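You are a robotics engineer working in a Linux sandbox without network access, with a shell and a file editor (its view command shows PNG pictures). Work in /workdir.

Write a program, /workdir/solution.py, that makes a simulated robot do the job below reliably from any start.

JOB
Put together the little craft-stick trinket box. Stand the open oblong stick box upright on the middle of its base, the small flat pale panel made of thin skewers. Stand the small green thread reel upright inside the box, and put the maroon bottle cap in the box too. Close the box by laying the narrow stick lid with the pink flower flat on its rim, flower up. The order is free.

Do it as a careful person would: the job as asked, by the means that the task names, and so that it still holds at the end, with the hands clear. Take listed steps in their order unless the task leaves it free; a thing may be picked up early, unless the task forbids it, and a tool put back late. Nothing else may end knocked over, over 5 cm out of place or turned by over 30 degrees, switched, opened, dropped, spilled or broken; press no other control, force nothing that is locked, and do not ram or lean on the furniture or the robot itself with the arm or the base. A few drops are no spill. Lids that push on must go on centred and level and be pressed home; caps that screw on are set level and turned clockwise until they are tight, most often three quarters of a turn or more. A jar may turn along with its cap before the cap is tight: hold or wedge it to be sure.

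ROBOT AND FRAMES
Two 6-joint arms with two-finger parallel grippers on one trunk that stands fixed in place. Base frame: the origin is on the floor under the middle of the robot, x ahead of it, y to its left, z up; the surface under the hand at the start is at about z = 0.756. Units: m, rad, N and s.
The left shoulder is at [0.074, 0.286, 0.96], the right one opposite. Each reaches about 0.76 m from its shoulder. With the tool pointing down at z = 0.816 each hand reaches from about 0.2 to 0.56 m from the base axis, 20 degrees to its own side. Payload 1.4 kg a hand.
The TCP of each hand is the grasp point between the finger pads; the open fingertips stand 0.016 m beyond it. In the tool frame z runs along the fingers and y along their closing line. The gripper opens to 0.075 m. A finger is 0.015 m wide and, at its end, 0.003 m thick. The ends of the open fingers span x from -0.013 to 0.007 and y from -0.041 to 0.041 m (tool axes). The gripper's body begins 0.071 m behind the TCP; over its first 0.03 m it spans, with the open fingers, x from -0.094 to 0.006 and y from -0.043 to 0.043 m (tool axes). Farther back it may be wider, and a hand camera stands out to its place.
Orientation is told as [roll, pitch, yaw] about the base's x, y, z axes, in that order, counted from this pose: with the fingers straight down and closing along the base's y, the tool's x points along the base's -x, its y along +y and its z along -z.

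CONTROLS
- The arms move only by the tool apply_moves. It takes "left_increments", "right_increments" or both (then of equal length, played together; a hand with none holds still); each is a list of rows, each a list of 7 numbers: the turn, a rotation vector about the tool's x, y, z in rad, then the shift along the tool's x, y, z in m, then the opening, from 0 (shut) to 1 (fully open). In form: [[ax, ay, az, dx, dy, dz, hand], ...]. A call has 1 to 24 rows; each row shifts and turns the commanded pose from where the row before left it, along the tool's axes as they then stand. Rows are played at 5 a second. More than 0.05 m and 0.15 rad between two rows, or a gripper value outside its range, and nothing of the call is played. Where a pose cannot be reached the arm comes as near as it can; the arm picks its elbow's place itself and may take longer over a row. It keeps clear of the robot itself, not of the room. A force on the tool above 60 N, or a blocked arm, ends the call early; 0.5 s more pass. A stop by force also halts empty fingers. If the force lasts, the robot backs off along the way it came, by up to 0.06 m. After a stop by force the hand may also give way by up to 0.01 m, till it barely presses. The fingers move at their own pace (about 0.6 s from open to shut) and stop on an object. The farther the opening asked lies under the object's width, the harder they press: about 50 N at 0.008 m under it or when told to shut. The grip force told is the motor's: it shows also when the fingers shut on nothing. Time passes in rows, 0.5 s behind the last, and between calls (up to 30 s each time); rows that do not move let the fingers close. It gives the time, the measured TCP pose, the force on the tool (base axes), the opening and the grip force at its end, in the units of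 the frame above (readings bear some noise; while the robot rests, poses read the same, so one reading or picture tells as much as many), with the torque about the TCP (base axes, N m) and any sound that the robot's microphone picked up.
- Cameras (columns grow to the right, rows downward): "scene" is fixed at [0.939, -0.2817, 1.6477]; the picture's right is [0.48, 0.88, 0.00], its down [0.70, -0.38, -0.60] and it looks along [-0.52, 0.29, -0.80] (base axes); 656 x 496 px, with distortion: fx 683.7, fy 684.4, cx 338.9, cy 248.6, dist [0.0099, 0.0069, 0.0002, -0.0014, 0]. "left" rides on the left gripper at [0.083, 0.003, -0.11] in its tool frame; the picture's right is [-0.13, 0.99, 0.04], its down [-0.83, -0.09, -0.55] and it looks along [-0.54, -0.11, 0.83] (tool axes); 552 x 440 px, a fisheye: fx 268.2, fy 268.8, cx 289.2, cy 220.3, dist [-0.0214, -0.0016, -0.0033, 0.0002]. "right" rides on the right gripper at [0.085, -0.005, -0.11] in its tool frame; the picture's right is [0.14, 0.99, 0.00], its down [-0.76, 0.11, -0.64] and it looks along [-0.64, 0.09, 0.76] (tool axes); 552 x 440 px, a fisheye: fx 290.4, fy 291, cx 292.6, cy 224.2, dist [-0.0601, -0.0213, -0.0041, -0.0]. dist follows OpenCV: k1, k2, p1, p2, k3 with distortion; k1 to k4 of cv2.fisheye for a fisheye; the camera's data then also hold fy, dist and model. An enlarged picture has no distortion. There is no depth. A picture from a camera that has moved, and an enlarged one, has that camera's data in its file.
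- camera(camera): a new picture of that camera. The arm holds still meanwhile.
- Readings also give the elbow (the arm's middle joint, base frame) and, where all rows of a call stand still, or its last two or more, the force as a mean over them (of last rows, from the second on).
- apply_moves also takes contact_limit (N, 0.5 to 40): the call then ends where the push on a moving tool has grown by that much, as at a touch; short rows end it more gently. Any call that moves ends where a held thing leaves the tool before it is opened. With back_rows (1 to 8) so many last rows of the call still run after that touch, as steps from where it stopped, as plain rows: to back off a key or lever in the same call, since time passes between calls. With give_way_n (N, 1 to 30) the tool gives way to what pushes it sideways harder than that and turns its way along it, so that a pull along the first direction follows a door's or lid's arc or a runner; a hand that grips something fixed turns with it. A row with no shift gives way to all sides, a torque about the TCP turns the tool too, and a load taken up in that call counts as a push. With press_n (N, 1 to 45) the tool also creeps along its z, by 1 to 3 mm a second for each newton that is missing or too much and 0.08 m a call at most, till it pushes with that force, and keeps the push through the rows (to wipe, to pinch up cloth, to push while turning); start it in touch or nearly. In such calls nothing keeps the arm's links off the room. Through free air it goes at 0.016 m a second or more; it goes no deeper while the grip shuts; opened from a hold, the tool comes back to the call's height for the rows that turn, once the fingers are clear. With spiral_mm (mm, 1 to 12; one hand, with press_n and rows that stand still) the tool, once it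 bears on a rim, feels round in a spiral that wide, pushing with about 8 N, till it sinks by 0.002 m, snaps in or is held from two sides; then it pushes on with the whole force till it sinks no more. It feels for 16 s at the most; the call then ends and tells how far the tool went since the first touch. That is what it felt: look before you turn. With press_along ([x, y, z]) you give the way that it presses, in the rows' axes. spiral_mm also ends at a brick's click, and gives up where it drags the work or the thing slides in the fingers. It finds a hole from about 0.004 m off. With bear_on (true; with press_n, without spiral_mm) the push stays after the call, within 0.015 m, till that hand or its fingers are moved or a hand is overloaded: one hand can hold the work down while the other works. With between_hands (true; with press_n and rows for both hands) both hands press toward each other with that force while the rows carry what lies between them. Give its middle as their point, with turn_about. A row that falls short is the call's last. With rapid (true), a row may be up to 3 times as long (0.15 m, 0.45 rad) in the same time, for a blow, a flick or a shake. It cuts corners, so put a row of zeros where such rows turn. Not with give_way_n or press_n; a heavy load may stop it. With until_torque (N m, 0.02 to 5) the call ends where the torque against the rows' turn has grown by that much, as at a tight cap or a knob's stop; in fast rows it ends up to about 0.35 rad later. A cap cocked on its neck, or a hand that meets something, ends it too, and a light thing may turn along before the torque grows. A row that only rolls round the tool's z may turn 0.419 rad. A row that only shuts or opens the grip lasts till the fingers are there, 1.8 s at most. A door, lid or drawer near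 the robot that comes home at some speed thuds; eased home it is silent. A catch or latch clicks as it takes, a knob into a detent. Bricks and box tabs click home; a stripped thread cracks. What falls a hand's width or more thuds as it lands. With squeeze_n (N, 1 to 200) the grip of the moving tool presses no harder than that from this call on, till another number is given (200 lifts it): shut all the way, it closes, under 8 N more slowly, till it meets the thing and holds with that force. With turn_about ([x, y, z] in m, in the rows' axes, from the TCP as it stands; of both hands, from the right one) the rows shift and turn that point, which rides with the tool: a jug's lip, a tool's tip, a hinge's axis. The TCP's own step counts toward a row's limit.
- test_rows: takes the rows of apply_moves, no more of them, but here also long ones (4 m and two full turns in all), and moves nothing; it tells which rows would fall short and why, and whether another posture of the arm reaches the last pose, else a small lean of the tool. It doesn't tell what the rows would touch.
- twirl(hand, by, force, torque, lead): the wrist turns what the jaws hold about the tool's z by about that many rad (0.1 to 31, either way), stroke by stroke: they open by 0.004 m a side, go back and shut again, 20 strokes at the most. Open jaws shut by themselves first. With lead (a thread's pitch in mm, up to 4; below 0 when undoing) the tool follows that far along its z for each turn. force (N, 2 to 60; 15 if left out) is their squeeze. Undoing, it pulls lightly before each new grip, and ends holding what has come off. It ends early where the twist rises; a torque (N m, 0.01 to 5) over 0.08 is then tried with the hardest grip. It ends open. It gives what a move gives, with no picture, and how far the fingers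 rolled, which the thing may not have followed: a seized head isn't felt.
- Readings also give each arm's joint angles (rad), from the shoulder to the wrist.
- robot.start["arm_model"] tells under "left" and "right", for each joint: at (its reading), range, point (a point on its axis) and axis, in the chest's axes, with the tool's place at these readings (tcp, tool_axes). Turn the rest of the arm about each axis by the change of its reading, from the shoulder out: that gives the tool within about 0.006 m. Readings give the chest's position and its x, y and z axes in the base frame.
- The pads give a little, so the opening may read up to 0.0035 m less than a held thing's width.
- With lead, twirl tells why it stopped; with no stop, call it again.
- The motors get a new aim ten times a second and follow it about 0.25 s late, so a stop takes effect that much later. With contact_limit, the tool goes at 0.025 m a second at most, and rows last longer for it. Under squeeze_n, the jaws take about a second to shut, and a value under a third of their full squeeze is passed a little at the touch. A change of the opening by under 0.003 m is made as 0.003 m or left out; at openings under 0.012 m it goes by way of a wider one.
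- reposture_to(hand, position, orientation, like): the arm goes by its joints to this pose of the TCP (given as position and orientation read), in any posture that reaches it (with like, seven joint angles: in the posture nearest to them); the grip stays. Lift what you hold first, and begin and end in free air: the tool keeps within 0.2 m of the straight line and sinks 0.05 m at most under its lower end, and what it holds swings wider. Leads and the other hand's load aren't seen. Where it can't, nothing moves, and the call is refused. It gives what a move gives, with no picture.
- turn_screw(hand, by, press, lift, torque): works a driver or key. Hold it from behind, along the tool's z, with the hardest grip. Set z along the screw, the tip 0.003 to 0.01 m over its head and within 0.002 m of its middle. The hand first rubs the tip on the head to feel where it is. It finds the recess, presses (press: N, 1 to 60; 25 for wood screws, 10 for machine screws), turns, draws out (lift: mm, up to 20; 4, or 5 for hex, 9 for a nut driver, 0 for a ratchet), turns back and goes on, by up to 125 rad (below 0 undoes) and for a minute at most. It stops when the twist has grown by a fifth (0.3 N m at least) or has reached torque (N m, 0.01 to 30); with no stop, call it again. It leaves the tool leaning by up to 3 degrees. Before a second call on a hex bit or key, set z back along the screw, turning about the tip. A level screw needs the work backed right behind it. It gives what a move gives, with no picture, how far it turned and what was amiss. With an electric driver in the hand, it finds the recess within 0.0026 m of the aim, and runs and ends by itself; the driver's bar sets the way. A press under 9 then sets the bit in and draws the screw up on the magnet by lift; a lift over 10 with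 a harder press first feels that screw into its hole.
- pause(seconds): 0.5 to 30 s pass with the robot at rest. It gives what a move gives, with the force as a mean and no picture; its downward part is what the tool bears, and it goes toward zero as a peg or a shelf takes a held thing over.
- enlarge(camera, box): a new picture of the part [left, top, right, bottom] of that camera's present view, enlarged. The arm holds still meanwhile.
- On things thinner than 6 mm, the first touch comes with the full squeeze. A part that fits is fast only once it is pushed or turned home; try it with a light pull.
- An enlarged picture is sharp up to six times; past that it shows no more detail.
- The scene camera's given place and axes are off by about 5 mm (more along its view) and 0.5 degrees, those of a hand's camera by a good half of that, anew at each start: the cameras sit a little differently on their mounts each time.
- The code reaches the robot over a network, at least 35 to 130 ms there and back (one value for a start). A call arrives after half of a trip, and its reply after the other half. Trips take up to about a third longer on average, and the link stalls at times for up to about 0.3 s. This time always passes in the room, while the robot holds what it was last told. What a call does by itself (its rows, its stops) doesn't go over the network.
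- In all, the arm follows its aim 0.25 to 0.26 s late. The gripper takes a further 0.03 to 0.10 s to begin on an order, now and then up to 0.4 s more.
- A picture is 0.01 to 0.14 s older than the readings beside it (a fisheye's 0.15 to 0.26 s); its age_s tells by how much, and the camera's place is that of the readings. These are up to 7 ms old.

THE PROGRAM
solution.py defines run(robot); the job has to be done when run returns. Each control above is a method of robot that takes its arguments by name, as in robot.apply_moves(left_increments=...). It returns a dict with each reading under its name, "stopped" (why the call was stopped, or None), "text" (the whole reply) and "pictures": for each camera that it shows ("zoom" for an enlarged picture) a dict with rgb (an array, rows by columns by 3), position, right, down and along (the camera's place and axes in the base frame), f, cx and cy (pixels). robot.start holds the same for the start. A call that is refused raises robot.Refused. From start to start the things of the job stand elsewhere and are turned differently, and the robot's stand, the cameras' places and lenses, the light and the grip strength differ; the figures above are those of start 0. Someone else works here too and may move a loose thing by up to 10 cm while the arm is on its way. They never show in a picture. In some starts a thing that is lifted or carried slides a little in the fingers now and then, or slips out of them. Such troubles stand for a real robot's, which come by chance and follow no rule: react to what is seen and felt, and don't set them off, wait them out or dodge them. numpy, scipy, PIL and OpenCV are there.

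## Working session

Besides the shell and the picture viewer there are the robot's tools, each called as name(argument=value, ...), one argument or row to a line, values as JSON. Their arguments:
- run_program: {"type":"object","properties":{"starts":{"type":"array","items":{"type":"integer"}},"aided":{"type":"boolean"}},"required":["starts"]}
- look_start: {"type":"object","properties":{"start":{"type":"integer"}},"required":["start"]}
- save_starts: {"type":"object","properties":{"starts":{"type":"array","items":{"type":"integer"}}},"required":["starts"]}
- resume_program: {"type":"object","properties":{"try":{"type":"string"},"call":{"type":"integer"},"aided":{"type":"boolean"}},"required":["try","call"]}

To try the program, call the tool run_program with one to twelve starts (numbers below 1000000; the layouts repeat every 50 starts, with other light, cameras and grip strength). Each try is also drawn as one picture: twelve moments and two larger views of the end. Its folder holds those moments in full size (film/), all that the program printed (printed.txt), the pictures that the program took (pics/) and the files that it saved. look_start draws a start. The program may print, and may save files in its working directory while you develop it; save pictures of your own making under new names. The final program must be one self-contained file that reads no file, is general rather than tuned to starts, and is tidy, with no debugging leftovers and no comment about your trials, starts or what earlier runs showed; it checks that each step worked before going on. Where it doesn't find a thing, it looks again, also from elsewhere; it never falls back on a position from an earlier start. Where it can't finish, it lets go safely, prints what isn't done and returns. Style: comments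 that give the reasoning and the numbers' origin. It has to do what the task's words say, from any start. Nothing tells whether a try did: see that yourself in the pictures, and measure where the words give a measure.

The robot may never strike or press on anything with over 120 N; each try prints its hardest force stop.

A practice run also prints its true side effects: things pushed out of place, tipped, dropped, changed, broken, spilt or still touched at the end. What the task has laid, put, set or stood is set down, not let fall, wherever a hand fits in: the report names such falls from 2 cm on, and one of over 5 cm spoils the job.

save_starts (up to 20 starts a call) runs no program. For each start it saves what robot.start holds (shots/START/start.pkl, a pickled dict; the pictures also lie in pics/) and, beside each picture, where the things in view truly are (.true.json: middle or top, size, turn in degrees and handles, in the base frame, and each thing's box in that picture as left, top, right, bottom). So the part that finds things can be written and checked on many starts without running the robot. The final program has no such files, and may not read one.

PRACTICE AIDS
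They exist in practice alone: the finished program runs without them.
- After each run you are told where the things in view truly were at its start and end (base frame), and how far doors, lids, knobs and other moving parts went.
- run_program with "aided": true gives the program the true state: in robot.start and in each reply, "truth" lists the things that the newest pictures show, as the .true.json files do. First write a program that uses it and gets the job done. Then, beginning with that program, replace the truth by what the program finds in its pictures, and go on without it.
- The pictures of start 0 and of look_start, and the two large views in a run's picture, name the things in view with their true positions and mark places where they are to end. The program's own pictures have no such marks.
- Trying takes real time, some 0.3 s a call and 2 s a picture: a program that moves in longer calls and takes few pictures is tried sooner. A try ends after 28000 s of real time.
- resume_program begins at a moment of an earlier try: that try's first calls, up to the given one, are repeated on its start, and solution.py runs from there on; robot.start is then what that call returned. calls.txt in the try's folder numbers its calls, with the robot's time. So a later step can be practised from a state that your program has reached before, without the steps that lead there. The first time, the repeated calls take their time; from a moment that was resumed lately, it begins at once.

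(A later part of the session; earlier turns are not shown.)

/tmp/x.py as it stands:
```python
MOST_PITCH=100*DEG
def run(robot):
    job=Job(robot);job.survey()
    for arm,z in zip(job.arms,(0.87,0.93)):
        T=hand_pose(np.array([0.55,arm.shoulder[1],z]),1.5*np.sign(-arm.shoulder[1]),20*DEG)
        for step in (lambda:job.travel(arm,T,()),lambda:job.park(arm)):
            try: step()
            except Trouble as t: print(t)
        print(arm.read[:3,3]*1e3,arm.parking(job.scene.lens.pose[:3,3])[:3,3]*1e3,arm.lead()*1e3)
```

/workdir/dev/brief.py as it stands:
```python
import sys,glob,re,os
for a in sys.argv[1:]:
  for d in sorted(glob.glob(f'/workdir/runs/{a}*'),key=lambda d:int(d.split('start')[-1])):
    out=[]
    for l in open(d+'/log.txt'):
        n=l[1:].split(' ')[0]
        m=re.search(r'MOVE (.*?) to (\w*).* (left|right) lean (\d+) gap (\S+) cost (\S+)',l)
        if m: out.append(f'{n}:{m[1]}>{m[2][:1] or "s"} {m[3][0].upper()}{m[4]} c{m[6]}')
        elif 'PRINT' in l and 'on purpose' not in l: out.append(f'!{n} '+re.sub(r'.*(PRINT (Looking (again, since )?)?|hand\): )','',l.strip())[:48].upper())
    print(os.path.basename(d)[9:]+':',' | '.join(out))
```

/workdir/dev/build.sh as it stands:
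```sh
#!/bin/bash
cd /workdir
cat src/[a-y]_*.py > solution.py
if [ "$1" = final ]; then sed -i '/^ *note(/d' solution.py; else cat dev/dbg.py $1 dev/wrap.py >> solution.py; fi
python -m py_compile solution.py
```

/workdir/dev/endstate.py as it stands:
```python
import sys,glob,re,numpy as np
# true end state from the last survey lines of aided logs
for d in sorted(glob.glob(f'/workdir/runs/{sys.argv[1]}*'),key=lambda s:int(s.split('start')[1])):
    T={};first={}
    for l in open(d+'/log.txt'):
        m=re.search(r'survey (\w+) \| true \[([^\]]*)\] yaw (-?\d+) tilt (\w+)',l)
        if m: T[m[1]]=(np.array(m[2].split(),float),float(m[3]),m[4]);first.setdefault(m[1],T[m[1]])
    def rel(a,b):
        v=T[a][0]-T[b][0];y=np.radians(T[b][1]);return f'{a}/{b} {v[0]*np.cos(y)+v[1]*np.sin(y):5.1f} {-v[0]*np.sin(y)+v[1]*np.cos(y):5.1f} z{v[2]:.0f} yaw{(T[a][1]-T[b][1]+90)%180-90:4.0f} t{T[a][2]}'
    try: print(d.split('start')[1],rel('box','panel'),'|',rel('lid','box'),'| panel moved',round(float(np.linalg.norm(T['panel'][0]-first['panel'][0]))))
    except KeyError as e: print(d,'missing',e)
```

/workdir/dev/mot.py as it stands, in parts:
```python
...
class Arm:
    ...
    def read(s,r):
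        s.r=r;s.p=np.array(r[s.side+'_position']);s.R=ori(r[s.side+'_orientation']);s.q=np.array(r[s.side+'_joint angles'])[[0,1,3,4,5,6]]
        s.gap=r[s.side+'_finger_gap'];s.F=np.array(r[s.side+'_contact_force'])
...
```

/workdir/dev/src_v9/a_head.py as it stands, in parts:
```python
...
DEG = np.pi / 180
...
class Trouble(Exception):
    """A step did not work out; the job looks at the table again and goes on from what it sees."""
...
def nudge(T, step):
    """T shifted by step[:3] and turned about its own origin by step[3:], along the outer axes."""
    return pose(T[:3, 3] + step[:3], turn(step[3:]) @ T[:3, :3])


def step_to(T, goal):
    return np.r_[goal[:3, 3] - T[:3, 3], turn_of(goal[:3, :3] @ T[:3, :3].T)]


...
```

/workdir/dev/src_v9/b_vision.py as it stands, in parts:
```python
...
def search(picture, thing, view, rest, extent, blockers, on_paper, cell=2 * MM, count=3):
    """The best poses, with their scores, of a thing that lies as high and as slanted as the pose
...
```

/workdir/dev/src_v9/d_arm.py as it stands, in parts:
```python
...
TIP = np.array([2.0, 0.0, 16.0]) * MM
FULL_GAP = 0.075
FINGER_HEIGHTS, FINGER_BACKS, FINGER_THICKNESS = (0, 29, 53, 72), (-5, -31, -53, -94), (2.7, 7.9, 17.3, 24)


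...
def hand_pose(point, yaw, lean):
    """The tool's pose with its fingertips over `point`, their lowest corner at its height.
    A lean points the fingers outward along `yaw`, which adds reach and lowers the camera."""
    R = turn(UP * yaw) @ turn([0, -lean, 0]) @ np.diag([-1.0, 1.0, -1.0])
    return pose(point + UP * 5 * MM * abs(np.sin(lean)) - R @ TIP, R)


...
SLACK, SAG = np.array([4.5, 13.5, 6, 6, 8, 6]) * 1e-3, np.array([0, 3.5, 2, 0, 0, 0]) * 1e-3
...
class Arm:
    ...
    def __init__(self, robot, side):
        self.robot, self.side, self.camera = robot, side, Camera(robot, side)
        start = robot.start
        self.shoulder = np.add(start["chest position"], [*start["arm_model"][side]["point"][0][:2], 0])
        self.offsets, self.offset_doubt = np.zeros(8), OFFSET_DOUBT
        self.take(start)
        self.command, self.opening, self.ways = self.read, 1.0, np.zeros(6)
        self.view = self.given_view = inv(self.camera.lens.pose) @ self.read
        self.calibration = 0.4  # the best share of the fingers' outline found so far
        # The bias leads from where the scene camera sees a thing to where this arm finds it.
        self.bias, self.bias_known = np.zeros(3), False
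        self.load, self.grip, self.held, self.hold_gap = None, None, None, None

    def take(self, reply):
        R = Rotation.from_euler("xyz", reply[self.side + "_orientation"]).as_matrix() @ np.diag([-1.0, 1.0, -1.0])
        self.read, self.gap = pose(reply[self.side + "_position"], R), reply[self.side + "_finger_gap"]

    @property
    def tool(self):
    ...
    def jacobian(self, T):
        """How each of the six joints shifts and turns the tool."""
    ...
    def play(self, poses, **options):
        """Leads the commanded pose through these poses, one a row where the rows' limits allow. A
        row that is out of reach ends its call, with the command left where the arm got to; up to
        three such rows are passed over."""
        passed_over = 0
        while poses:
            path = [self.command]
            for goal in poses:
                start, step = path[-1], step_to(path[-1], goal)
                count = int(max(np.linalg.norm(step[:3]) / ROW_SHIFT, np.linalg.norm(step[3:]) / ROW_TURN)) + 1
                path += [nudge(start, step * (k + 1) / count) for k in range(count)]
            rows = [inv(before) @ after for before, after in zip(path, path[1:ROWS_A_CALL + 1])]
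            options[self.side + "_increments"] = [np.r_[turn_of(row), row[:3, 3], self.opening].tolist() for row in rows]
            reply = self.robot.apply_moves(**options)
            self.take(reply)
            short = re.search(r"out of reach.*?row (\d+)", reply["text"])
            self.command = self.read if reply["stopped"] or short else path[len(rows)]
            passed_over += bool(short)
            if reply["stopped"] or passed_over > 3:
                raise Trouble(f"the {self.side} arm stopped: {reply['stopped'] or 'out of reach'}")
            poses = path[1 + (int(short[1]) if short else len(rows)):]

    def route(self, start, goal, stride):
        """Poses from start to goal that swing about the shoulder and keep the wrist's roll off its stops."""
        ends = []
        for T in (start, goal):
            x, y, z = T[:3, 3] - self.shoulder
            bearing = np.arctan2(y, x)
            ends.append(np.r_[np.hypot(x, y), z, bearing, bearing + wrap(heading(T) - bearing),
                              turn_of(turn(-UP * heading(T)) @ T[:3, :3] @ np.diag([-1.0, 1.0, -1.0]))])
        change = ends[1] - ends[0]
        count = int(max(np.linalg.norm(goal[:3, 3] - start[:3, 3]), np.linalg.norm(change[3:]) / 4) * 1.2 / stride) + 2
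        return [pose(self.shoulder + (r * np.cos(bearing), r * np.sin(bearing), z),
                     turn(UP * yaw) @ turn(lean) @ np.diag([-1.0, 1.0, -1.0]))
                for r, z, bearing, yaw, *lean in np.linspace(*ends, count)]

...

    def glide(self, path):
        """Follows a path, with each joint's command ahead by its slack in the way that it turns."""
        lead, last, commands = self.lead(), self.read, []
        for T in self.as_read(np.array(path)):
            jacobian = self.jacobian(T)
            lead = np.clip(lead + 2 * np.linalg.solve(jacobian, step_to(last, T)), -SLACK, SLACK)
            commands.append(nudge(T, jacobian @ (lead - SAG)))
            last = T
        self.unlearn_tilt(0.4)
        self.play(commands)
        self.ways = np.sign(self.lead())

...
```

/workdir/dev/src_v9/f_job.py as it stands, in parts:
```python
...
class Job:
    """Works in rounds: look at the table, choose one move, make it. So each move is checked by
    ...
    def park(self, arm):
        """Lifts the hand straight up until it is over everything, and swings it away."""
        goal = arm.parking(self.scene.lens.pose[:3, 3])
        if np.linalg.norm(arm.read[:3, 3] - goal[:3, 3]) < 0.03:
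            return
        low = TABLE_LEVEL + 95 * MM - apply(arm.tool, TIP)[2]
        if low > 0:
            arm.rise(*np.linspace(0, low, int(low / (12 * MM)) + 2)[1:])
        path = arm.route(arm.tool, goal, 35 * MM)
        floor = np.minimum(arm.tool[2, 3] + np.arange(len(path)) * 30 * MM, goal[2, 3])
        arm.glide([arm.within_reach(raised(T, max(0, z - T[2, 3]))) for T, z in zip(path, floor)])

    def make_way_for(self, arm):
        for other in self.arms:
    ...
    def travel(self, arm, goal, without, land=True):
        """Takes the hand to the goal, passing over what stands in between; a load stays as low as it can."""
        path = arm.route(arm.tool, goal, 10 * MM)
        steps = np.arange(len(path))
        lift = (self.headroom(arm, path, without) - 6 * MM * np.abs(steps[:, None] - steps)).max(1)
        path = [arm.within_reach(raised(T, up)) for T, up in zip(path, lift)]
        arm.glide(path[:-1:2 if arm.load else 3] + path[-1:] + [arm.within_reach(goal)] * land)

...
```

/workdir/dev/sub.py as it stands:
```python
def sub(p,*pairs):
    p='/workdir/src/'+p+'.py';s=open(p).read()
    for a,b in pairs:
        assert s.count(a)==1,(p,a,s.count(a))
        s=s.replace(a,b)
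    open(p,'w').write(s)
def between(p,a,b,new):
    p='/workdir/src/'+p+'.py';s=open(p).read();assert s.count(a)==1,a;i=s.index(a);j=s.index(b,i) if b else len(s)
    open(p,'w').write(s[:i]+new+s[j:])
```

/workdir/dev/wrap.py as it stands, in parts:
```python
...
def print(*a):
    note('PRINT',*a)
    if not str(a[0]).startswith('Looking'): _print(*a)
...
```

```bash
cd /workdir; cat > /tmp/e.py <<'EOF'
exec(open('/workdir/dev/sub.py').read())
between('d_arm','            short = re.search','    def route','''            short = re.search(r"out of reach.*?row (\\d+)", reply["text"])
            self.command, *poses = path[int(short[1]) if short else len(rows):]
            if reply["stopped"]:
                self.command = self.read
                raise Trouble(f"the {self.side} arm stopped: {reply['stopped']}")
            if short:
                self.command = self.command_for(self.read, self.lead().clip(-SLACK, SLACK))
                passed_over += 1
            if passed_over > 3:
                raise Trouble(f"the way is out of the {self.side} arm's reach")

''')
sub('d_arm',('''            jacobian = self.jacobian(T)
            lead = np.clip(lead + 2 * np.linalg.solve(jacobian, step_to(last, T)), -SLACK, SLACK)
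            commands.append(nudge(T, jacobian @ (lead - SAG)))
''','''            lead = np.clip(lead + 2 * np.linalg.solve(self.jacobian(T), step_to(last, T)), -SLACK, SLACK)
            commands.append(self.command_for(T, lead))
'''),('''    def glide(self''','''    def command_for(self, T, lead):
        return nudge(T, self.jacobian(T) @ (lead - SAG))

    def glide(self'''))
EOF
python /tmp/e.py; dev/build.sh /tmp/x.py
```

```text
(no output)
```

run_program(
  starts=[172],
  aided=true,
)

```text
start 172: the program ran to its end; ended at 41 s after 18 calls; force stops 0; side effects: none; picture: runs/046_start172/film.png
truly, at the start (base frame, m): stick box middle [0.446, -0.333, 0.786], turned 20.0 degrees; middle of the skewer panel, across the skewers top [0.458, -0.11, 0.771], turned -141.0 degrees; green thread reel middle [0.508, 0.017, 0.774], turned -152.0 degrees; stick box top [0.447, -0.336, 0.773], turned 24.0 degrees; maroon bottle cap middle [0.323, 0.007, 0.77], turned 106.0 degrees; flower lid middle [0.33, -0.223, 0.777], turned 83.0 degrees; peg lever middle [0.368, -0.023, 0.774], turned to -0.0 degrees (shut 0.0, open 16.0); clamping peg middle [0.368, -0.016, 0.767], turned -96.0 degrees; skewer panel middle [0.458, -0.11, 0.767], turned -141.0 degrees; wood chip middle [0.638, -0.321, 0.842], turned -121.0 degrees
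truly, at the end (base frame, m): stick box middle [0.446, -0.333, 0.786], turned 20.0 degrees; middle of the skewer panel, across the skewers top [0.458, -0.11, 0.771], turned -141.0 degrees; green thread reel middle [0.508, 0.017, 0.774], turned -152.0 degrees; stick box top [0.447, -0.336, 0.773], turned 24.0 degrees; maroon bottle cap middle [0.323, 0.007, 0.77], turned 106.0 degrees; flower lid middle [0.33, -0.223, 0.777], turned 83.0 degrees; cotton rag middle [0.514, 0.665, 0.764], its own corners [[0.368, 0.8, 0.765], [0.376, 0.539, 0.766], [0.641, 0.54, 0.764], [0.635, 0.799, 0.766]], 100% lying open; purple tape piece middle [0.333, -0.924, 0.768], turned -101.0 degrees
truly, parts that move: peg lever turns from 0 (shut) to 16 (open) degrees: -0 at the start, -0 to -0 on the way, -0 at the end
[183.9 564.  981.7] [183.4 564.5 975.9] [  0.9   8.9   4.6   7.8 -20.3 -12.9]
[ 181.4 -565.9  981.3] [ 183.4 -564.7  975.9] [ 5.2 -1.5 14.6 -0.9 15.3 21.1]
```

```bash
cd /workdir; cat > /tmp/x.py <<'EOF'
_survey=Job.survey
def survey(job):
    global MOST_PITCH
    _survey(job)
    if hasattr(job,'did'): return
    job.did=1;MOST_PITCH=100*DEG
    for arm,z in zip(job.arms,(0.87,0.93)):
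        T=hand_pose(np.array([0.55,arm.shoulder[1],z]),1.5*np.sign(-arm.shoulder[1]),20*DEG)
        for step in (lambda:job.travel(arm,T,()),lambda:job.park(arm)):
            try: step()
            except Trouble as t: print(t)
        print(arm.lead()*1e3)
    MOST_PITCH=86*DEG
Job.survey=survey
EOF
dev/build.sh /tmp/x.py
```

```text
(no output)
```

run_program(
  starts=[172,214],
  aided=true,
)

```text
start 172: the program ran to its end; ended at 471 s after 587 calls; force stops 0; side effects: none; picture: runs/047_start172/film.png
truly, at the start (base frame, m): stick box middle [0.446, -0.333, 0.786], turned 20.0 degrees; middle of the skewer panel, across the skewers top [0.458, -0.11, 0.771], turned -141.0 degrees; green thread reel middle [0.508, 0.017, 0.774], turned -152.0 degrees; stick box top [0.447, -0.336, 0.773], turned 24.0 degrees; maroon bottle cap middle [0.323, 0.007, 0.77], turned 106.0 degrees; flower lid middle [0.33, -0.223, 0.777], turned 83.0 degrees; peg lever middle [0.368, -0.023, 0.774], turned to -0.0 degrees (shut 0.0, open 16.0); clamping peg middle [0.368, -0.016, 0.767], turned -96.0 degrees; skewer panel middle [0.458, -0.11, 0.767], turned -141.0 degrees; wood chip middle [0.638, -0.321, 0.842], turned -121.0 degrees
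truly, at the end (base frame, m): stick box middle [0.456, -0.11, 0.793], turned 122.0 degrees; green thread reel middle [0.447, -0.091, 0.79], turned 153.0 degrees; stick box top [0.458, -0.108, 0.78], turned 126.0 degrees; maroon bottle cap middle [0.471, -0.122, 0.786], turned 81.0 degrees; flower lid middle [0.461, -0.105, 0.829], turned 131.0 degrees; purple tape piece middle [0.333, -0.924, 0.768], turned -101.0 degrees
truly, parts that move: peg lever turns from 0 (shut) to 16 (open) degrees: -0 at the start, -0 to -0 on the way, -0 at the end; bead box lid turns from 0 (shut) to 150 (open) degrees: -0 at the start, -0 to -0 on the way, -0 at the end
[ -8.4   3.6   8.6  -0.1 -20.3 -20.2]
[17.1  3.5  3.3  6.9 26.4 22. ]
The trinket box is put together.

start 214: the program ran to its end; ended at 430 s after 523 calls; force stops 0; side effects: none; picture: runs/047_start214/film.png
truly, at the start (base frame, m): stick box middle [0.471, -0.307, 0.777], turned 139.0 degrees; middle of the skewer panel, across the skewers top [0.506, -0.139, 0.762], turned -179.0 degrees; green thread reel middle [0.483, 0.121, 0.764], turned 84.0 degrees; stick box top [0.472, -0.305, 0.764], turned 143.0 degrees; maroon bottle cap middle [0.423, 0.147, 0.76], turned 127.0 degrees; flower lid middle [0.386, -0.157, 0.768], turned -97.0 degrees; peg lever middle [0.409, -0.025, 0.765], turned to -0.0 degrees (shut 0.0, open 16.0); clamping peg middle [0.409, -0.018, 0.758], turned -94.0 degrees; skewer panel middle [0.506, -0.139, 0.758], turned -179.0 degrees
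truly, at the end (base frame, m): stick box middle [0.51, -0.135, 0.784], turned -95.0 degrees; middle of the skewer panel, across the skewers top [0.506, -0.139, 0.762], turned -179.0 degrees; green thread reel middle [0.507, -0.156, 0.781], turned 171.0 degrees; stick box top [0.507, -0.135, 0.771], turned -91.0 degrees; maroon bottle cap middle [0.509, -0.115, 0.777], turned 111.0 degrees; flower lid middle [0.506, -0.135, 0.82], turned -85.0 degrees
truly, parts that move: peg lever turns from 0 (shut) to 16 (open) degrees: -0 at the start, -0 to -0 on the way, -0 at the end
[  6.5 -10.3  -4.5  13.2   1.    1.5]
the way is out of the right arm's reach
[  1.6   4.3  10.2 -12.1  11.   13.6]
The trinket box is put together.
```

```bash
cd /workdir; python dev/brief.py 047; python dev/endstate.py 047
```

```text
172: !12 [ -8.4   3.6   8.6  -0.1 -20.3 -20.2] | !18 [17.1  3.5  3.3  6.9 26.4 22. ] | 18:box>p R0 c9.7 | 116:cap>b R20 c3.4 | 261:reel>b L30 c3.9 | !292 THE FINGERS DO NOT GET DOWN BESIDE THE REEL. | 308:reel>b R30 c9.9 | !335 THE FINGERS DO NOT GET DOWN BESIDE THE REEL. | 351:reel>b L30 c28.3 | 492:lid>b R10 c3.2 | !587 THE TRINKET BOX IS PUT TOGETHER.
214: !12 [  6.5 -10.3  -4.5  13.2   1.    1.5] | !17 THE WAY IS OUT OF THE RIGHT ARM'S REACH | !19 [  1.6   4.3  10.2 -12.1  11.   13.6] | 19:cap>b R30 c3.8 | !35 THE CAP IS NO LONGER AS IT WAS. | 45:box>s R30 c11.8 | 102:cap>b L20 c2.7 | 214:reel>b L20 c3.7 | 328:box>p R30 c2.7 | 437:lid>b R20 c2.5 | !523 THE TRINKET BOX IS PUT TOGETHER.
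172 box/panel  -2.6  -0.0 z7 yaw   0 t0 | lid/box  -1.4  -3.3 z45 yaw   0 t0 | panel moved 0
214 box/panel  -2.7   1.0 z7 yaw   1 t0 | lid/box  -2.5  -0.4 z46 yaw   1 t0 | panel moved 0
```

```bash
cd /workdir; cat > /tmp/e.py <<'EOF'
exec(open('/workdir/dev/sub.py').read())
sub('d_arm',('''            if reply["stopped"]:
                self.command = self.read
                raise Trouble(f"the {self.side} arm stopped: {reply['stopped']}")
            if short:
                self.command = self.command_for(self.read, self.lead().clip(-SLACK, SLACK))
                passed_over += 1
            if passed_over > 3:
                raise Trouble(f"the way is out of the {self.side} arm's reach")
''','''            if reply["stopped"] or short:
                self.command, self.adrift, passed_over = self.read, not reply["stopped"], passed_over + 1
            if reply["stopped"] or passed_over > 3:
                raise Trouble(f"the {self.side} arm stopped: {reply['stopped'] or 'out of reach'}")

    def anchor(self):
        """After a row out of reach the command is known only to about a degree, and rows are
        relative. Asking outright for the present pose (in free air) makes it known again."""
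        if self.adrift:
            here = self.read
            angles = Rotation.from_matrix(here[:3, :3] @ FINGERS_DOWN).as_euler("xyz")
            with suppress(self.robot.Refused):
                self.take(self.robot.reposture_to(hand=self.side, position=here[:3, 3].tolist(),
                                                  orientation=angles.tolist(), like=self.joints))
                self.command, self.adrift = here, False
'''),('''    def command_for(self, T, lead):
        return nudge(T, self.jacobian(T) @ (lead - SAG))

''',''),('''            lead = np.clip(lead + 2 * np.linalg.solve(self.jacobian(T), step_to(last, T)), -SLACK, SLACK)
            commands.append(self.command_for(T, lead))
''','''            jacobian = self.jacobian(T)
            lead = np.clip(lead + 2 * np.linalg.solve(jacobian, step_to(last, T)), -SLACK, SLACK)
            commands.append(nudge(T, jacobian @ (lead - SAG)))
'''),
('''        self.command, self.opening, self.ways = self.read, 1.0, np.zeros(6)''','''        self.command, self.adrift, self.opening, self.ways = self.read, False, 1.0, np.zeros(6)'''),
('''reply[self.side + "_finger_gap"]
''','''reply[self.side + "_finger_gap"]
        self.joints = list(reply[self.side + "_joint angles"])
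'''),('FULL_GAP = 0.075\n','FULL_GAP = 0.075\nFINGERS_DOWN = np.diag([-1.0, 1, -1])  # the tool\'s axes at zero roll, pitch and yaw\n'))
s=open('/workdir/src/d_arm.py').read().replace('np.diag([-1.0, 1.0, -1.0])','FINGERS_DOWN').replace('[-1.0, 1, -1]','[-1.0, 1.0, -1.0]');open('/workdir/src/d_arm.py','w').write(s)
sub('f_job',('''for T, z in zip(path, floor)])
''','''for T, z in zip(path, floor)])
        arm.anchor()
'''))
EOF
python /tmp/e.py; cat > /tmp/x.py <<'EOF'
def run(robot):
    global MOST_PITCH
    job=Job(robot);job.survey()
    def probe(arm):
        job.travel(arm,hand_pose(np.array([0.4,arm.shoulder[1],0.9]),0,0),());a=arm.lead();job.park(arm);print(a*1e3,arm.lead()*1e3)
    for arm,z in zip(job.arms,(0.87,0.93)):
        probe(arm)
        MOST_PITCH=100*DEG
        T=hand_pose(np.array([0.55,arm.shoulder[1],z]),1.5*np.sign(-arm.shoulder[1]),20*DEG)
        for step in (lambda:job.travel(arm,T,()),lambda:job.park(arm),lambda:job.park(arm)):
            try: step()
            except Trouble as t: print(t)
        MOST_PITCH=86*DEG
        probe(arm)
EOF
dev/build.sh /tmp/x.py
```

```text
(no output)
```

run_program(
  starts=[172],
  aided=true,
)

```text
start 172: the program ran to its end; ended at 73 s after 28 calls; force stops 0; side effects: none; picture: runs/048_start172/film.png
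truly, at the start (base frame, m): stick box middle [0.446, -0.333, 0.786], turned 20.0 degrees; middle of the skewer panel, across the skewers top [0.458, -0.11, 0.771], turned -141.0 degrees; green thread reel middle [0.508, 0.017, 0.774], turned -152.0 degrees; stick box top [0.447, -0.336, 0.773], turned 24.0 degrees; maroon bottle cap middle [0.323, 0.007, 0.77], turned 106.0 degrees; flower lid middle [0.33, -0.223, 0.777], turned 83.0 degrees; peg lever middle [0.368, -0.023, 0.774], turned to -0.0 degrees (shut 0.0, open 16.0); clamping peg middle [0.368, -0.016, 0.767], turned -96.0 degrees; skewer panel middle [0.458, -0.11, 0.767], turned -141.0 degrees; wood chip middle [0.638, -0.321, 0.842], turned -121.0 degrees
truly, at the end (base frame, m): stick box middle [0.446, -0.333, 0.786], turned 20.0 degrees; middle of the skewer panel, across the skewers top [0.458, -0.11, 0.771], turned -141.0 degrees; green thread reel middle [0.508, 0.017, 0.774], turned -152.0 degrees; stick box top [0.447, -0.336, 0.773], turned 24.0 degrees; maroon bottle cap middle [0.323, 0.007, 0.77], turned 106.0 degrees; flower lid middle [0.33, -0.223, 0.777], turned 83.0 degrees; cotton rag middle [0.514, 0.665, 0.764], its own corners [[0.368, 0.8, 0.765], [0.376, 0.539, 0.766], [0.641, 0.54, 0.764], [0.635, 0.799, 0.766]], 100% lying open; purple tape piece middle [0.333, -0.924, 0.768], turned -101.0 degrees
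truly, parts that move: peg lever turns from 0 (shut) to 16 (open) degrees: -0 at the start, -0 to -0 on the way, -0 at the end
[-3.2  3.   4.  -4.6 -5.1 -2.7] [ 1.9 -0.6 -2.7  5.8  8.   1.9]
[  0.3  12.3 -11.5   0.7  -3.1  -3.2] [ 1.5 -9.7 14.2 -3.   3.9 -2.5]
[ 1.4 13.3 -3.  -4.9  2.1  7.9] [ -2.8 -17.7  19.9  -3.7  -2.1  -1. ]
[ 3.  13.8 -3.7 -6.6  5.   1.7] [-4.7 -5.6  4.8  1.2 -0.1 -5.8]
```

```bash
cd /workdir; grep -c TEXT runs/048_start172/log.txt; grep repost runs/048_start172/calls.txt
```

```text
5
15 34.8 s reposture_to
26 65.1 s reposture_to
```

```bash
cd /workdir && wc -l src/* && cat dev/build.sh && cat src/a_head.py && cat src/b_vision.py
```

```text
   101 src/a_head.py
   319 src/b_vision.py
   123 src/c_things.py
   351 src/d_arm.py
   338 src/e_plan.py
   641 src/f_job.py
  1873 total
#!/bin/bash
cd /workdir
cat src/[a-y]_*.py > solution.py
if [ "$1" = final ]; then sed -i '/^ *note(/d' solution.py; else cat dev/dbg.py $1 dev/wrap.py >> solution.py; fi
python -m py_compile solution.py
"""Puts the craft-stick trinket box together."""
import re
from collections import Counter, namedtuple
from contextlib import suppress
from itertools import product

import cv2
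import numpy as np
from scipy.spatial import ConvexHull
from scipy.spatial.transform import Rotation

MM = 0.001
DEG = np.pi / 180
UP = np.array([0.0, 0.0, 1.0])
NEVER = 1000.0  # the cost of what cannot be done
TABLE_LEVEL = 0.76  # within 1 cm; the hands' cameras tell the rest
WORK_AREA = np.array([(x, y, TABLE_LEVEL) for x in np.linspace(0.3, 0.65, 18) for y in np.linspace(-0.45, 0.45, 45)])


class Trouble(Exception):
    """A step did not work out; the job looks at the table again and goes on from what it sees."""


class Misgrip(Trouble):
    """The thing is where it should be, but this kind of grip does not get it."""


class Stuck(Exception):
    """There is no way to go on."""


# ---------------------------------------------------------------- poses (4 x 4 matrices)

def turn(vector):
    return cv2.Rodrigues(np.asarray(vector, float))[0]


def turn_of(R):
    return Rotation.from_matrix(R[:3, :3]).as_rotvec()


def pose(place=(0, 0, 0), R=np.eye(3)):
    T = np.eye(4)
    T[:3, :3], T[:3, 3] = R, place
    return T


def flat(x, y, z=0.0, yaw=0.0):
    return pose((x, y, z), turn(UP * yaw))


def inv(T):
    return pose(-T[:3, :3].T @ T[:3, 3], T[:3, :3].T)


def apply(T, points):
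    return np.asarray(points) @ T[:3, :3].T + T[:3, 3]


def carried(poses, points):
    """The points as each of a stack of poses places them."""
    return points @ poses[..., :3, :3].swapaxes(-1, -2) + poses[..., None, :3, 3]


def nudge(T, step):
    """T shifted by step[:3] and turned about its own origin by step[3:], along the outer axes."""
    return pose(T[:3, 3] + step[:3], turn(step[3:]) @ T[:3, :3])


def step_to(T, goal):
    return np.r_[goal[:3, 3] - T[:3, 3], turn_of(goal[:3, :3] @ T[:3, :3].T)]


def raised(T, height):
    return pose(T[:3, 3] + UP * height, T[:3, :3])


def yaw_of(T):
    return np.arctan2(T[1, 0] - T[0, 1], T[0, 0] + T[1, 1])


def tilt_of(T):
    return np.arccos(np.clip(T[2, 2], -1, 1))


def levelled(T):
    return flat(*T[:3, 3], yaw_of(T))


def apart(A, B):
    return np.linalg.norm(A[:2, 3] - B[:2, 3])


def wrap(angle, period=2 * np.pi):
    return (angle + period / 2) % period - period / 2


def ramp(value, low, high):
    return np.clip((value - low) / (high - low), 0, 1)


# ---------------------------------------------------------------- pictures

class Picture:
    """A camera picture, white-balanced on the paper that covers the table, with its colour maps."""

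    def __init__(self, data):
        self.data, self.f = data, data["f"]
        axes = np.c_[data["right"], data["down"], data["along"]]
        self.pose = pose(data["position"], Rotation.from_matrix(axes).as_matrix())
        self.size = np.array(data["rgb"].shape[1::-1])
        self.rgb = (data["rgb"] / self.paper_white(data["rgb"])).astype(np.float32)
        r, g, b = np.moveaxis(self.rgb, 2, 0)
        light = self.rgb.mean(2)
        level = light + 0.1
        colour = np.ptp(self.rgb, axis=2) / level
        # Differences over the light level hardly change in a shadow. Shaded paper keeps over
        # 0.4 of its light and under 0.2 of colour; the palest wood has 0.26 of colour.
        self.maps = {
            "yellow": (r + g) / 2 - b,
            "wood": ((r + g) / 2 - b) / level,
            "green": (g - r) / level + 0.3 * (1 - light),
            "red": (r + b / 2 - 1.5 * g) / level + 0.3 * (1 - light),
            "pink": (r + b / 2 - 1.5 * g) / level,
            "dark": 1 - light,
            "paper": ramp(light, 0.3, 0.45) * ramp(colour, 0.3, 0.18),
        }

    def paper_white(self, rgb):
        """The usual colour of what is pale and light. In a view of the whole scene only the work
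        area counts, since the arms are whiter than the paper."""
        spots = self.project(apply(inv(self.pose), WORK_AREA))
        columns, rows = spots[self.shows(spots)].astype(int).T
        overview = self.data.get("model") != "fisheye" and len(rows) > len(spots) / 2
        pixels = (rgb[rows, columns] if overview else rgb[::4, ::4].reshape(-1, 3)).astype(np.float32) + 1
        light = pixels.mean(1)
        pale = (pixels.max(1) < 1.35 * pixels.min(1)) & (light > 60)
        if pale.sum() < 50:
            return np.full(3, 220.0)
        return np.median(pixels[pale & (light >= np.percentile(light[pale], 60))], axis=0)

    def project(self, points):
        """Pixels of points given in the camera's axes."""
        x, y, z = np.moveaxis(points, -1, 0)
        dist = self.data.get("dist")
        if self.data.get("model") == "fisheye":
            r = np.hypot(x, y) + 1e-12
            angle = np.minimum(np.arctan2(r, z), 1.45)
            scale = angle * np.polyval(np.r_[dist[::-1], 1], angle ** 2) / r
            x, y = x * scale, y * scale
        else:
            x, y = x / np.maximum(z, MM), y / np.maximum(z, MM)
            if dist is not None:
                k1, k2, p1, p2, k3 = dist
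                r2 = np.minimum(x * x + y * y, 1)
                scale = 1 + r2 * (k1 + r2 * (k2 + r2 * k3))
                x, y = (x * scale + 2 * p1 * x * y + p2 * (r2 + 2 * x * x),
                        y * scale + 2 * p2 * x * y + p1 * (r2 + 2 * y * y))
        return np.stack([self.data["cx"] + self.f * x, self.data["cy"] + self.data.get("fy", self.f) * y], -1)

    def shows(self, pixels, border=4):
        return ((pixels > border) & (pixels < self.size - 1 - border)).all(-1)


def sample(image, pixels):
    return cv2.remap(image, pixels.astype(np.float32), None, cv2.INTER_LINEAR, borderMode=cv2.BORDER_REPLICATE)


# ---------------------------------------------------------------- outlines of the things

def stroke(a, b, out, colour, count, trim=0.0, drop=0.0):
    """Outline points from a to b (mm), each as (near, far, out, along, colour). `out` points
    away from the thing. An upright side shows its foot (`near`, lower by `drop`) as the outline
    where it faces the camera, and its top (`far`) where it faces away."""
    a, b = np.array(a, float), np.array(b, float)
    length = np.linalg.norm(b - a)
    along = (b - a) / length
    return [(a + along * s - UP * drop, a + along * s, out, along, colour)
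            for s in np.linspace(trim, length - trim, count)]


def line(a, b, low, high, colour, count, trim=0.0):
    """The level edge of an upright side, the thing on its left."""
    out = np.cross(np.r_[b, 0] - np.r_[a, 0], UP)
    return stroke((*a, high), (*b, high), out / np.linalg.norm(out), colour, count, trim, high - low)


def arc(centre, radius, low, high, colour, count, span=(0, 360), taper=0.0):
    angles = np.linspace(*span, count, endpoint=span[1] - span[0] < 360) * DEG
    return [((*(centre + (radius - taper) * n), low), (*(centre + radius * n), high), (*n, 0), (-n[1], n[0], 0), colour)
            for n in np.c_[np.cos(angles), np.sin(angles)]]


def ring(centre, radius, height, count):
    return [edge[1] for edge in arc(centre, radius, height, height, None, count)]


def prism(corners, low, high):
    return [(x, y, z) for x, y, *_ in corners for z in (low, high)]


def solid(points):
    """The faces of the convex body round these points (mm)."""
    return np.unique(ConvexHull(np.array(points, float) * MM).equations.round(9), axis=0)


def hidden(eye, points, faces, margin=0.0):
    """Which points a convex body hides from the eye."""
    slope = (points - eye) @ faces[:, :3].T
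    meet = (margin - faces[:, :3] @ eye - faces[:, 3]) / np.where(np.abs(slope) < 1e-12, 1e-12, slope)
    return np.where(slope < 0, meet, 0).max(-1).clip(0) < np.where(slope < 0, 1, meet).min(-1).clip(None, 1)


class Outline:
    """Edges of a thing in its own frame, with those of its parts that can hide them. `sheet`
    holds the edges of a thin sheet over those parts, which shows only from 15 degrees above it."""

    def __init__(self, edges, parts=(), sheet=()):
        near, far, self.normal, self.along, self.colour = map(np.array, zip(*edges, *sheet))
        self.near, self.far, self.parts, self.thin = near * MM, far * MM, parts, slice(len(edges), None)

    def seen_from(self, eye):
        """The outline's points, each with its outward direction and its direction along the edge."""
        side = self.far - self.near
        outward = self.normal - UP * ((side * self.normal).sum(1) / np.maximum(side[:, 2], 1e-9))[:, None]
        return np.where((((eye - self.near) * outward).sum(1) > 0)[:, None], self.near, self.far), self.normal, self.along

    def in_view(self, seen, blockers, margin=2 * MM):
        """Which edge points nothing hides; `seen` and the blockers' poses are in the camera's axes."""
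        eye = inv(seen)[:3, 3]
        points = self.seen_from(eye)[0]
        clear = np.ones(len(points), bool)
        for faces in self.parts:
            clear &= ~hidden(eye, points, faces)
        rays, upward = eye - points[self.thin], np.cross(self.normal[self.thin], self.along[self.thin])
        clear[self.thin] = (rays * upward).sum(1) > np.sin(15 * DEG) * np.linalg.norm(rays, axis=1)
        for place, faces in blockers:
            clear &= ~hidden(inv(place)[:3, 3], apply(inv(place) @ seen, points), faces, margin)
        return clear


class LyingSpool(Outline):
    """The outline of a spool that lies along x is made anew for each eye: of each flange the
    half that stands against the background, and the two lines where the view grazes the thread."""

    def __init__(self, flange, thread, length, colour):
        self.shape = flange, thread, length / 2, colour
        super().__init__(self.edges(UP))

    def edges(self, eye):
        flange, thread, half, colour = self.shape
        x, y, z = eye / MM - UP * flange
        graze, edges = np.arccos(thread / max(np.hypot(y, z), flange)), []
        for end in (-1, 1):
            rim = np.linspace(graze, 2 * np.pi - graze, 20) if end * x > half else np.linspace(-graze, graze, 20)
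            out, *spokes = ((0, np.sin(a), np.cos(a)) for a in np.arctan2(y, z) + np.r_[end * graze, rim[1:-1]])
            middle = UP * flange + thread * np.array(out)
            edges += stroke(middle - (half, 0, 0), middle + (half, 0, 0), out, colour, 8, 3.5)
            for spoke in np.array(spokes):
                point = (end * half, 0, flange) + flange * spoke
                edges.append((point, point, ((end, 0, 0) + spoke) / np.sqrt(2), np.cross(spoke, (1, 0, 0)), colour))
        return edges

    def seen_from(self, eye):
        return Outline(self.edges(eye)).seen_from(eye)


# ---------------------------------------------------------------- finding an outline in a picture

def search(picture, thing, view, rest, extent, blockers, on_paper, cell=2 * MM, count=3):
    """The best poses, with their scores, of a thing that lies as high and as slanted as the pose
    `rest`, within +-extent of it and turned any way. `view` leads to the camera's axes. The picture
    is redrawn from above at each height at which the thing has edges, so that trying a place is
    only a shift of these drawings."""
    plane, pad = levelled(rest), int(np.ceil((thing.radius + 16 * MM) / cell))
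    slant, seen = inv(plane) @ rest, view @ plane
    nx, ny = (int(e / cell) for e in extent)
    grid = np.stack(np.meshgrid(np.arange(-nx - pad, nx + pad + 1), np.arange(-ny - pad, ny + pad + 1),
                                [0], indexing="ij"), -1)[:, :, 0] * cell
    blur = max(0.5, 0.4 * cell * picture.f / np.linalg.norm(seen[:3, 3]))
    layers, drawings = {}, {}

    def colour_at(colour, point):
        level = round(point[2] / cell)
        if level not in layers:
            points = apply(seen, grid + UP * level * cell)
            pixels = picture.project(points)
            layers[level] = pixels, picture.shows(pixels)
            for place, faces in blockers:
                layers[level][1][hidden(inv(place)[:3, 3], apply(inv(place), points), faces, 3 * MM)] = False
        if (colour, level) not in drawings:
            pixels, shown = layers[level]
            values = sample(cv2.GaussianBlur(picture.maps[colour], (0, 0), blur), pixels)
            drawings[colour, level] = np.where(shown, values, np.float32("nan"))
        i, j = np.round(point[:2] / cell).astype(int) + pad
        return drawings[colour, level][i:i + 2 * nx + 1, j:j + 2 * ny + 1]

    # What is hidden (NaN) counts neither much for nor much against a place. The edges and each
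    # group of patches are factors of the score, so none of them can make up for another.
    scores, outline = [], thing.outline if on_paper else thing.marks
    for yaw in thing.yaws:
        spin = flat(0, 0, 0, yaw) @ slant
        points, normals, _ = outline.seen_from(inv(seen @ spin)[:3, 3])
        use = np.flatnonzero(outline.in_view(seen @ spin, ()))[::2]
        score = np.zeros((2 * nx + 1, 2 * ny + 1), np.float32)
        for point, out, colour in zip(apply(spin, points[use]), apply(spin, normals[use]), outline.colour[use]):
            step = colour_at(colour, point - 3 * MM * out) - colour_at(colour, point + 3 * MM * out)
            score += np.where(np.isnan(step), 0.3, np.clip(step / 0.16, -1, 1)) / len(use)
        for colour, none, full, points in thing.patches:
            if on_paper or colour != "paper":
                values = np.array([colour_at(colour, point) for point in apply(spin, np.array(points) * MM)])
                score *= np.where(np.isnan(values), 0.7, ramp(values, none, full)).mean(0)
        scores.append(score)
    best, best_yaw, found = np.max(scores, 0), np.argmax(scores, 0), []
    for _ in range(count):
        i, j = np.unravel_index(best.argmax(), best.shape)
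        found.append((best[i, j], plane @ flat((i - nx) * cell, (j - ny) * cell, 0, thing.yaws[best_yaw[i, j]]) @ slant))
        best[np.hypot(*np.ogrid[-i:2 * nx + 1 - i, -j:2 * ny + 1 - j]) * cell < 0.6 * thing.radius] = -1
    return [(score, place) for score, place in found if score > 0.15]


class Edges:
    """The colour steps that a picture has within `reach` of an outline."""

    def __init__(self, picture, outline, seen, reach, blockers):
        self.picture, (self.points, *ways) = picture, outline.seen_from(inv(seen)[:3, 3])
        pixels, outside, beside = (picture.project(apply(seen, self.points + 0.1 * MM * way)) for way in (0, *ways))
        along = (beside - pixels) / (np.linalg.norm(beside - pixels, axis=1, keepdims=True) + 1e-12)
        self.across = np.c_[along[:, 1], -along[:, 0]]
        self.across *= np.sign(((outside - pixels) * self.across).sum(1, keepdims=True))
        self.visible = picture.shows(pixels) & outline.in_view(seen, blockers)
        self.pixel = np.median(np.linalg.norm(apply(seen, self.points), axis=1)) / picture.f

        # The thing's own colour, averaged over half the reach on either side (which evens out
        # the stripes of skewers and sticks), picks the step ...
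        width, most = max(2, round(max(1.2 * MM, reach / 2) / self.pixel)), max(3, round(reach / self.pixel))
        offsets = np.arange(-most - width - 3, most + width + 4)
        lanes = [(pixels + k * max(1, 0.4 * MM / self.pixel) * along)[:, None] + offsets[:, None] * self.across[:, None]
                 for k in (-1, 0, 1)]
        profile = np.zeros(lanes[0].shape[:2], np.float32)
        for colour in set(outline.colour):
            own = outline.colour == colour
            profile[own] = np.mean([sample(picture.maps[colour], lane[own]) for lane in lanes], 0)
        step = cv2.filter2D(profile, -1, np.r_[np.ones(width), 0, -np.ones(width)][None] / width)
        rows = np.arange(len(step))
        at = (step * np.exp(-0.5 * (offsets / (1.2 * most)) ** 2) * (np.abs(offsets) <= most)).argmax(1)
        self.weight = ramp(step[rows, at], 0.04, 0.12) * self.visible

        # ... and the steepest change between the two colours that meet there places it finely.
        at = np.clip(at, width + 3, len(offsets) - width - 4)
        rgb = np.mean([sample(picture.rgb, lane) for lane in lanes], 0)
        blend = np.einsum("nsc,nc->ns", rgb, rgb[rows, at - width] - rgb[rows, at + width])
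        slope = cv2.filter2D(blend, -1, np.array([[0.5, 1, 0, -1, -0.5]])).clip(0)
        slope_near = slope * (np.abs(np.arange(len(offsets)) - at[:, None]) <= max(2, width // 2 + 1))
        at = np.clip(slope_near.argmax(1), 1, len(offsets) - 2)
        a, b, c = (slope[rows, at + k] for k in (-1, 0, 1))
        shift = offsets[at] + np.clip(0.5 * (c - a) / np.maximum(2 * b - a - c, 1e-6), -1, 1)
        self.pixels = pixels + shift[:, None] * self.across

    def misfit(self, seen):
        return ((self.picture.project(apply(seen, self.points)) - self.pixels) * self.across).sum(1) * self.pixel


def spread(*sigmas):
    return np.diag(np.square(sigmas))


def fit(picture, outline, view, guess, doubt, blockers=(), reaches=(7, 5, 3, 2, 1.2, 1.2), step=np.zeros(6)):
    """Lays an outline on the picture's edges. `view` leads from the frame of `guess` to the
    camera's axes; `doubt` is the covariance of the step from the guess to the truth. Returns the
    pose, its covariance and the share of the visible outline that lies on an edge."""
    prior = np.linalg.inv(doubt)
    for reach in np.minimum(np.array(reaches) * MM, MM + 2 * np.sqrt(doubt[0, 0])):
        edges = Edges(picture, outline, view @ nudge(guess, step), reach, blockers)
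        misfit, *nearby = (edges.misfit(view @ nudge(guess, step + d)) for d in np.eye(7, 6, -1) * 1e-5)
        slopes = (nearby - misfit).T / 1e-5
        for power in (1, 2, 2, 2):
            trust = (1 + (misfit / max(reach / 4, 0.7 * edges.pixel)) ** 2) ** -power
            weight = edges.weight * trust / max(0.5 * MM, 1.5 * edges.pixel) ** 2
            certainty = slopes.T @ (slopes * weight[:, None]) + prior
            step = step - np.linalg.solve(certainty, slopes.T @ (weight * misfit) + prior @ step)
            misfit = edges.misfit(view @ nudge(guess, step))
    good = (np.abs(misfit) < max(0.6 * MM, edges.pixel)) & (edges.weight > 0.5)
    # A few visible points fit anywhere, so at least 30 % of the outline counts as visible.
    return nudge(guess, step), np.linalg.inv(certainty), good.sum() / max(edges.visible.sum(), 0.3 * len(good))


def fit_thoroughly(picture, outline, view, guess, doubt, blockers):
    """A fit that explains only a part of the outline may be caught with the rest out of reach of
    its edges, so it is tried again from further along the two ways that this part leaves most open."""
    best = place, after, share = fit(picture, outline, view, guess, doubt, blockers)
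    scale = np.repeat([1, np.abs(outline.far).max() / 2], 3)
    ways = np.linalg.eigh(after * np.outer(scale, scale))[1].T / scale
    for way, length in ((-1, 5), (-1, -5), (-1, 11), (-1, -11), (-2, 5), (-2, -5)) if 0.3 < share < 0.85 else ():
        start = step_to(guess, place) + ways[way] * length * MM
        other = fit(picture, outline, view, guess, doubt, blockers, (4, 3, 2, 1.2, 1.2), start)
        if other[2] > max(best[2], share + 0.1, 0.6):
            best = other
    return best


class Camera:
    def __init__(self, robot, name):
        self.robot, self.name = robot, name
        self.lens = Picture(robot.start["pictures"][name])

    def whole(self):
        return Picture(self.robot.camera(camera=self.name)["pictures"][self.name])

    def close_up(self, points, margin):
        """An enlarged picture round these points (camera's axes), with some paper about them."""
        pixels = self.lens.project(points).clip(0, self.lens.size)
        middle = (pixels.min(0) + pixels.max(0)) / 2
        half = np.ptp(pixels, axis=0).max() / 2 + self.lens.f * margin / np.linalg.norm(points.mean(0))
        half = np.clip(half, self.lens.size[1] / 12, self.lens.size[1] / 2)
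        middle = middle.clip(half, self.lens.size - half)
        box = [int(v) for v in np.r_[middle - half, middle + half]]
        return Picture(self.robot.enlarge(camera=self.name, box=box)["pictures"]["zoom"])
```

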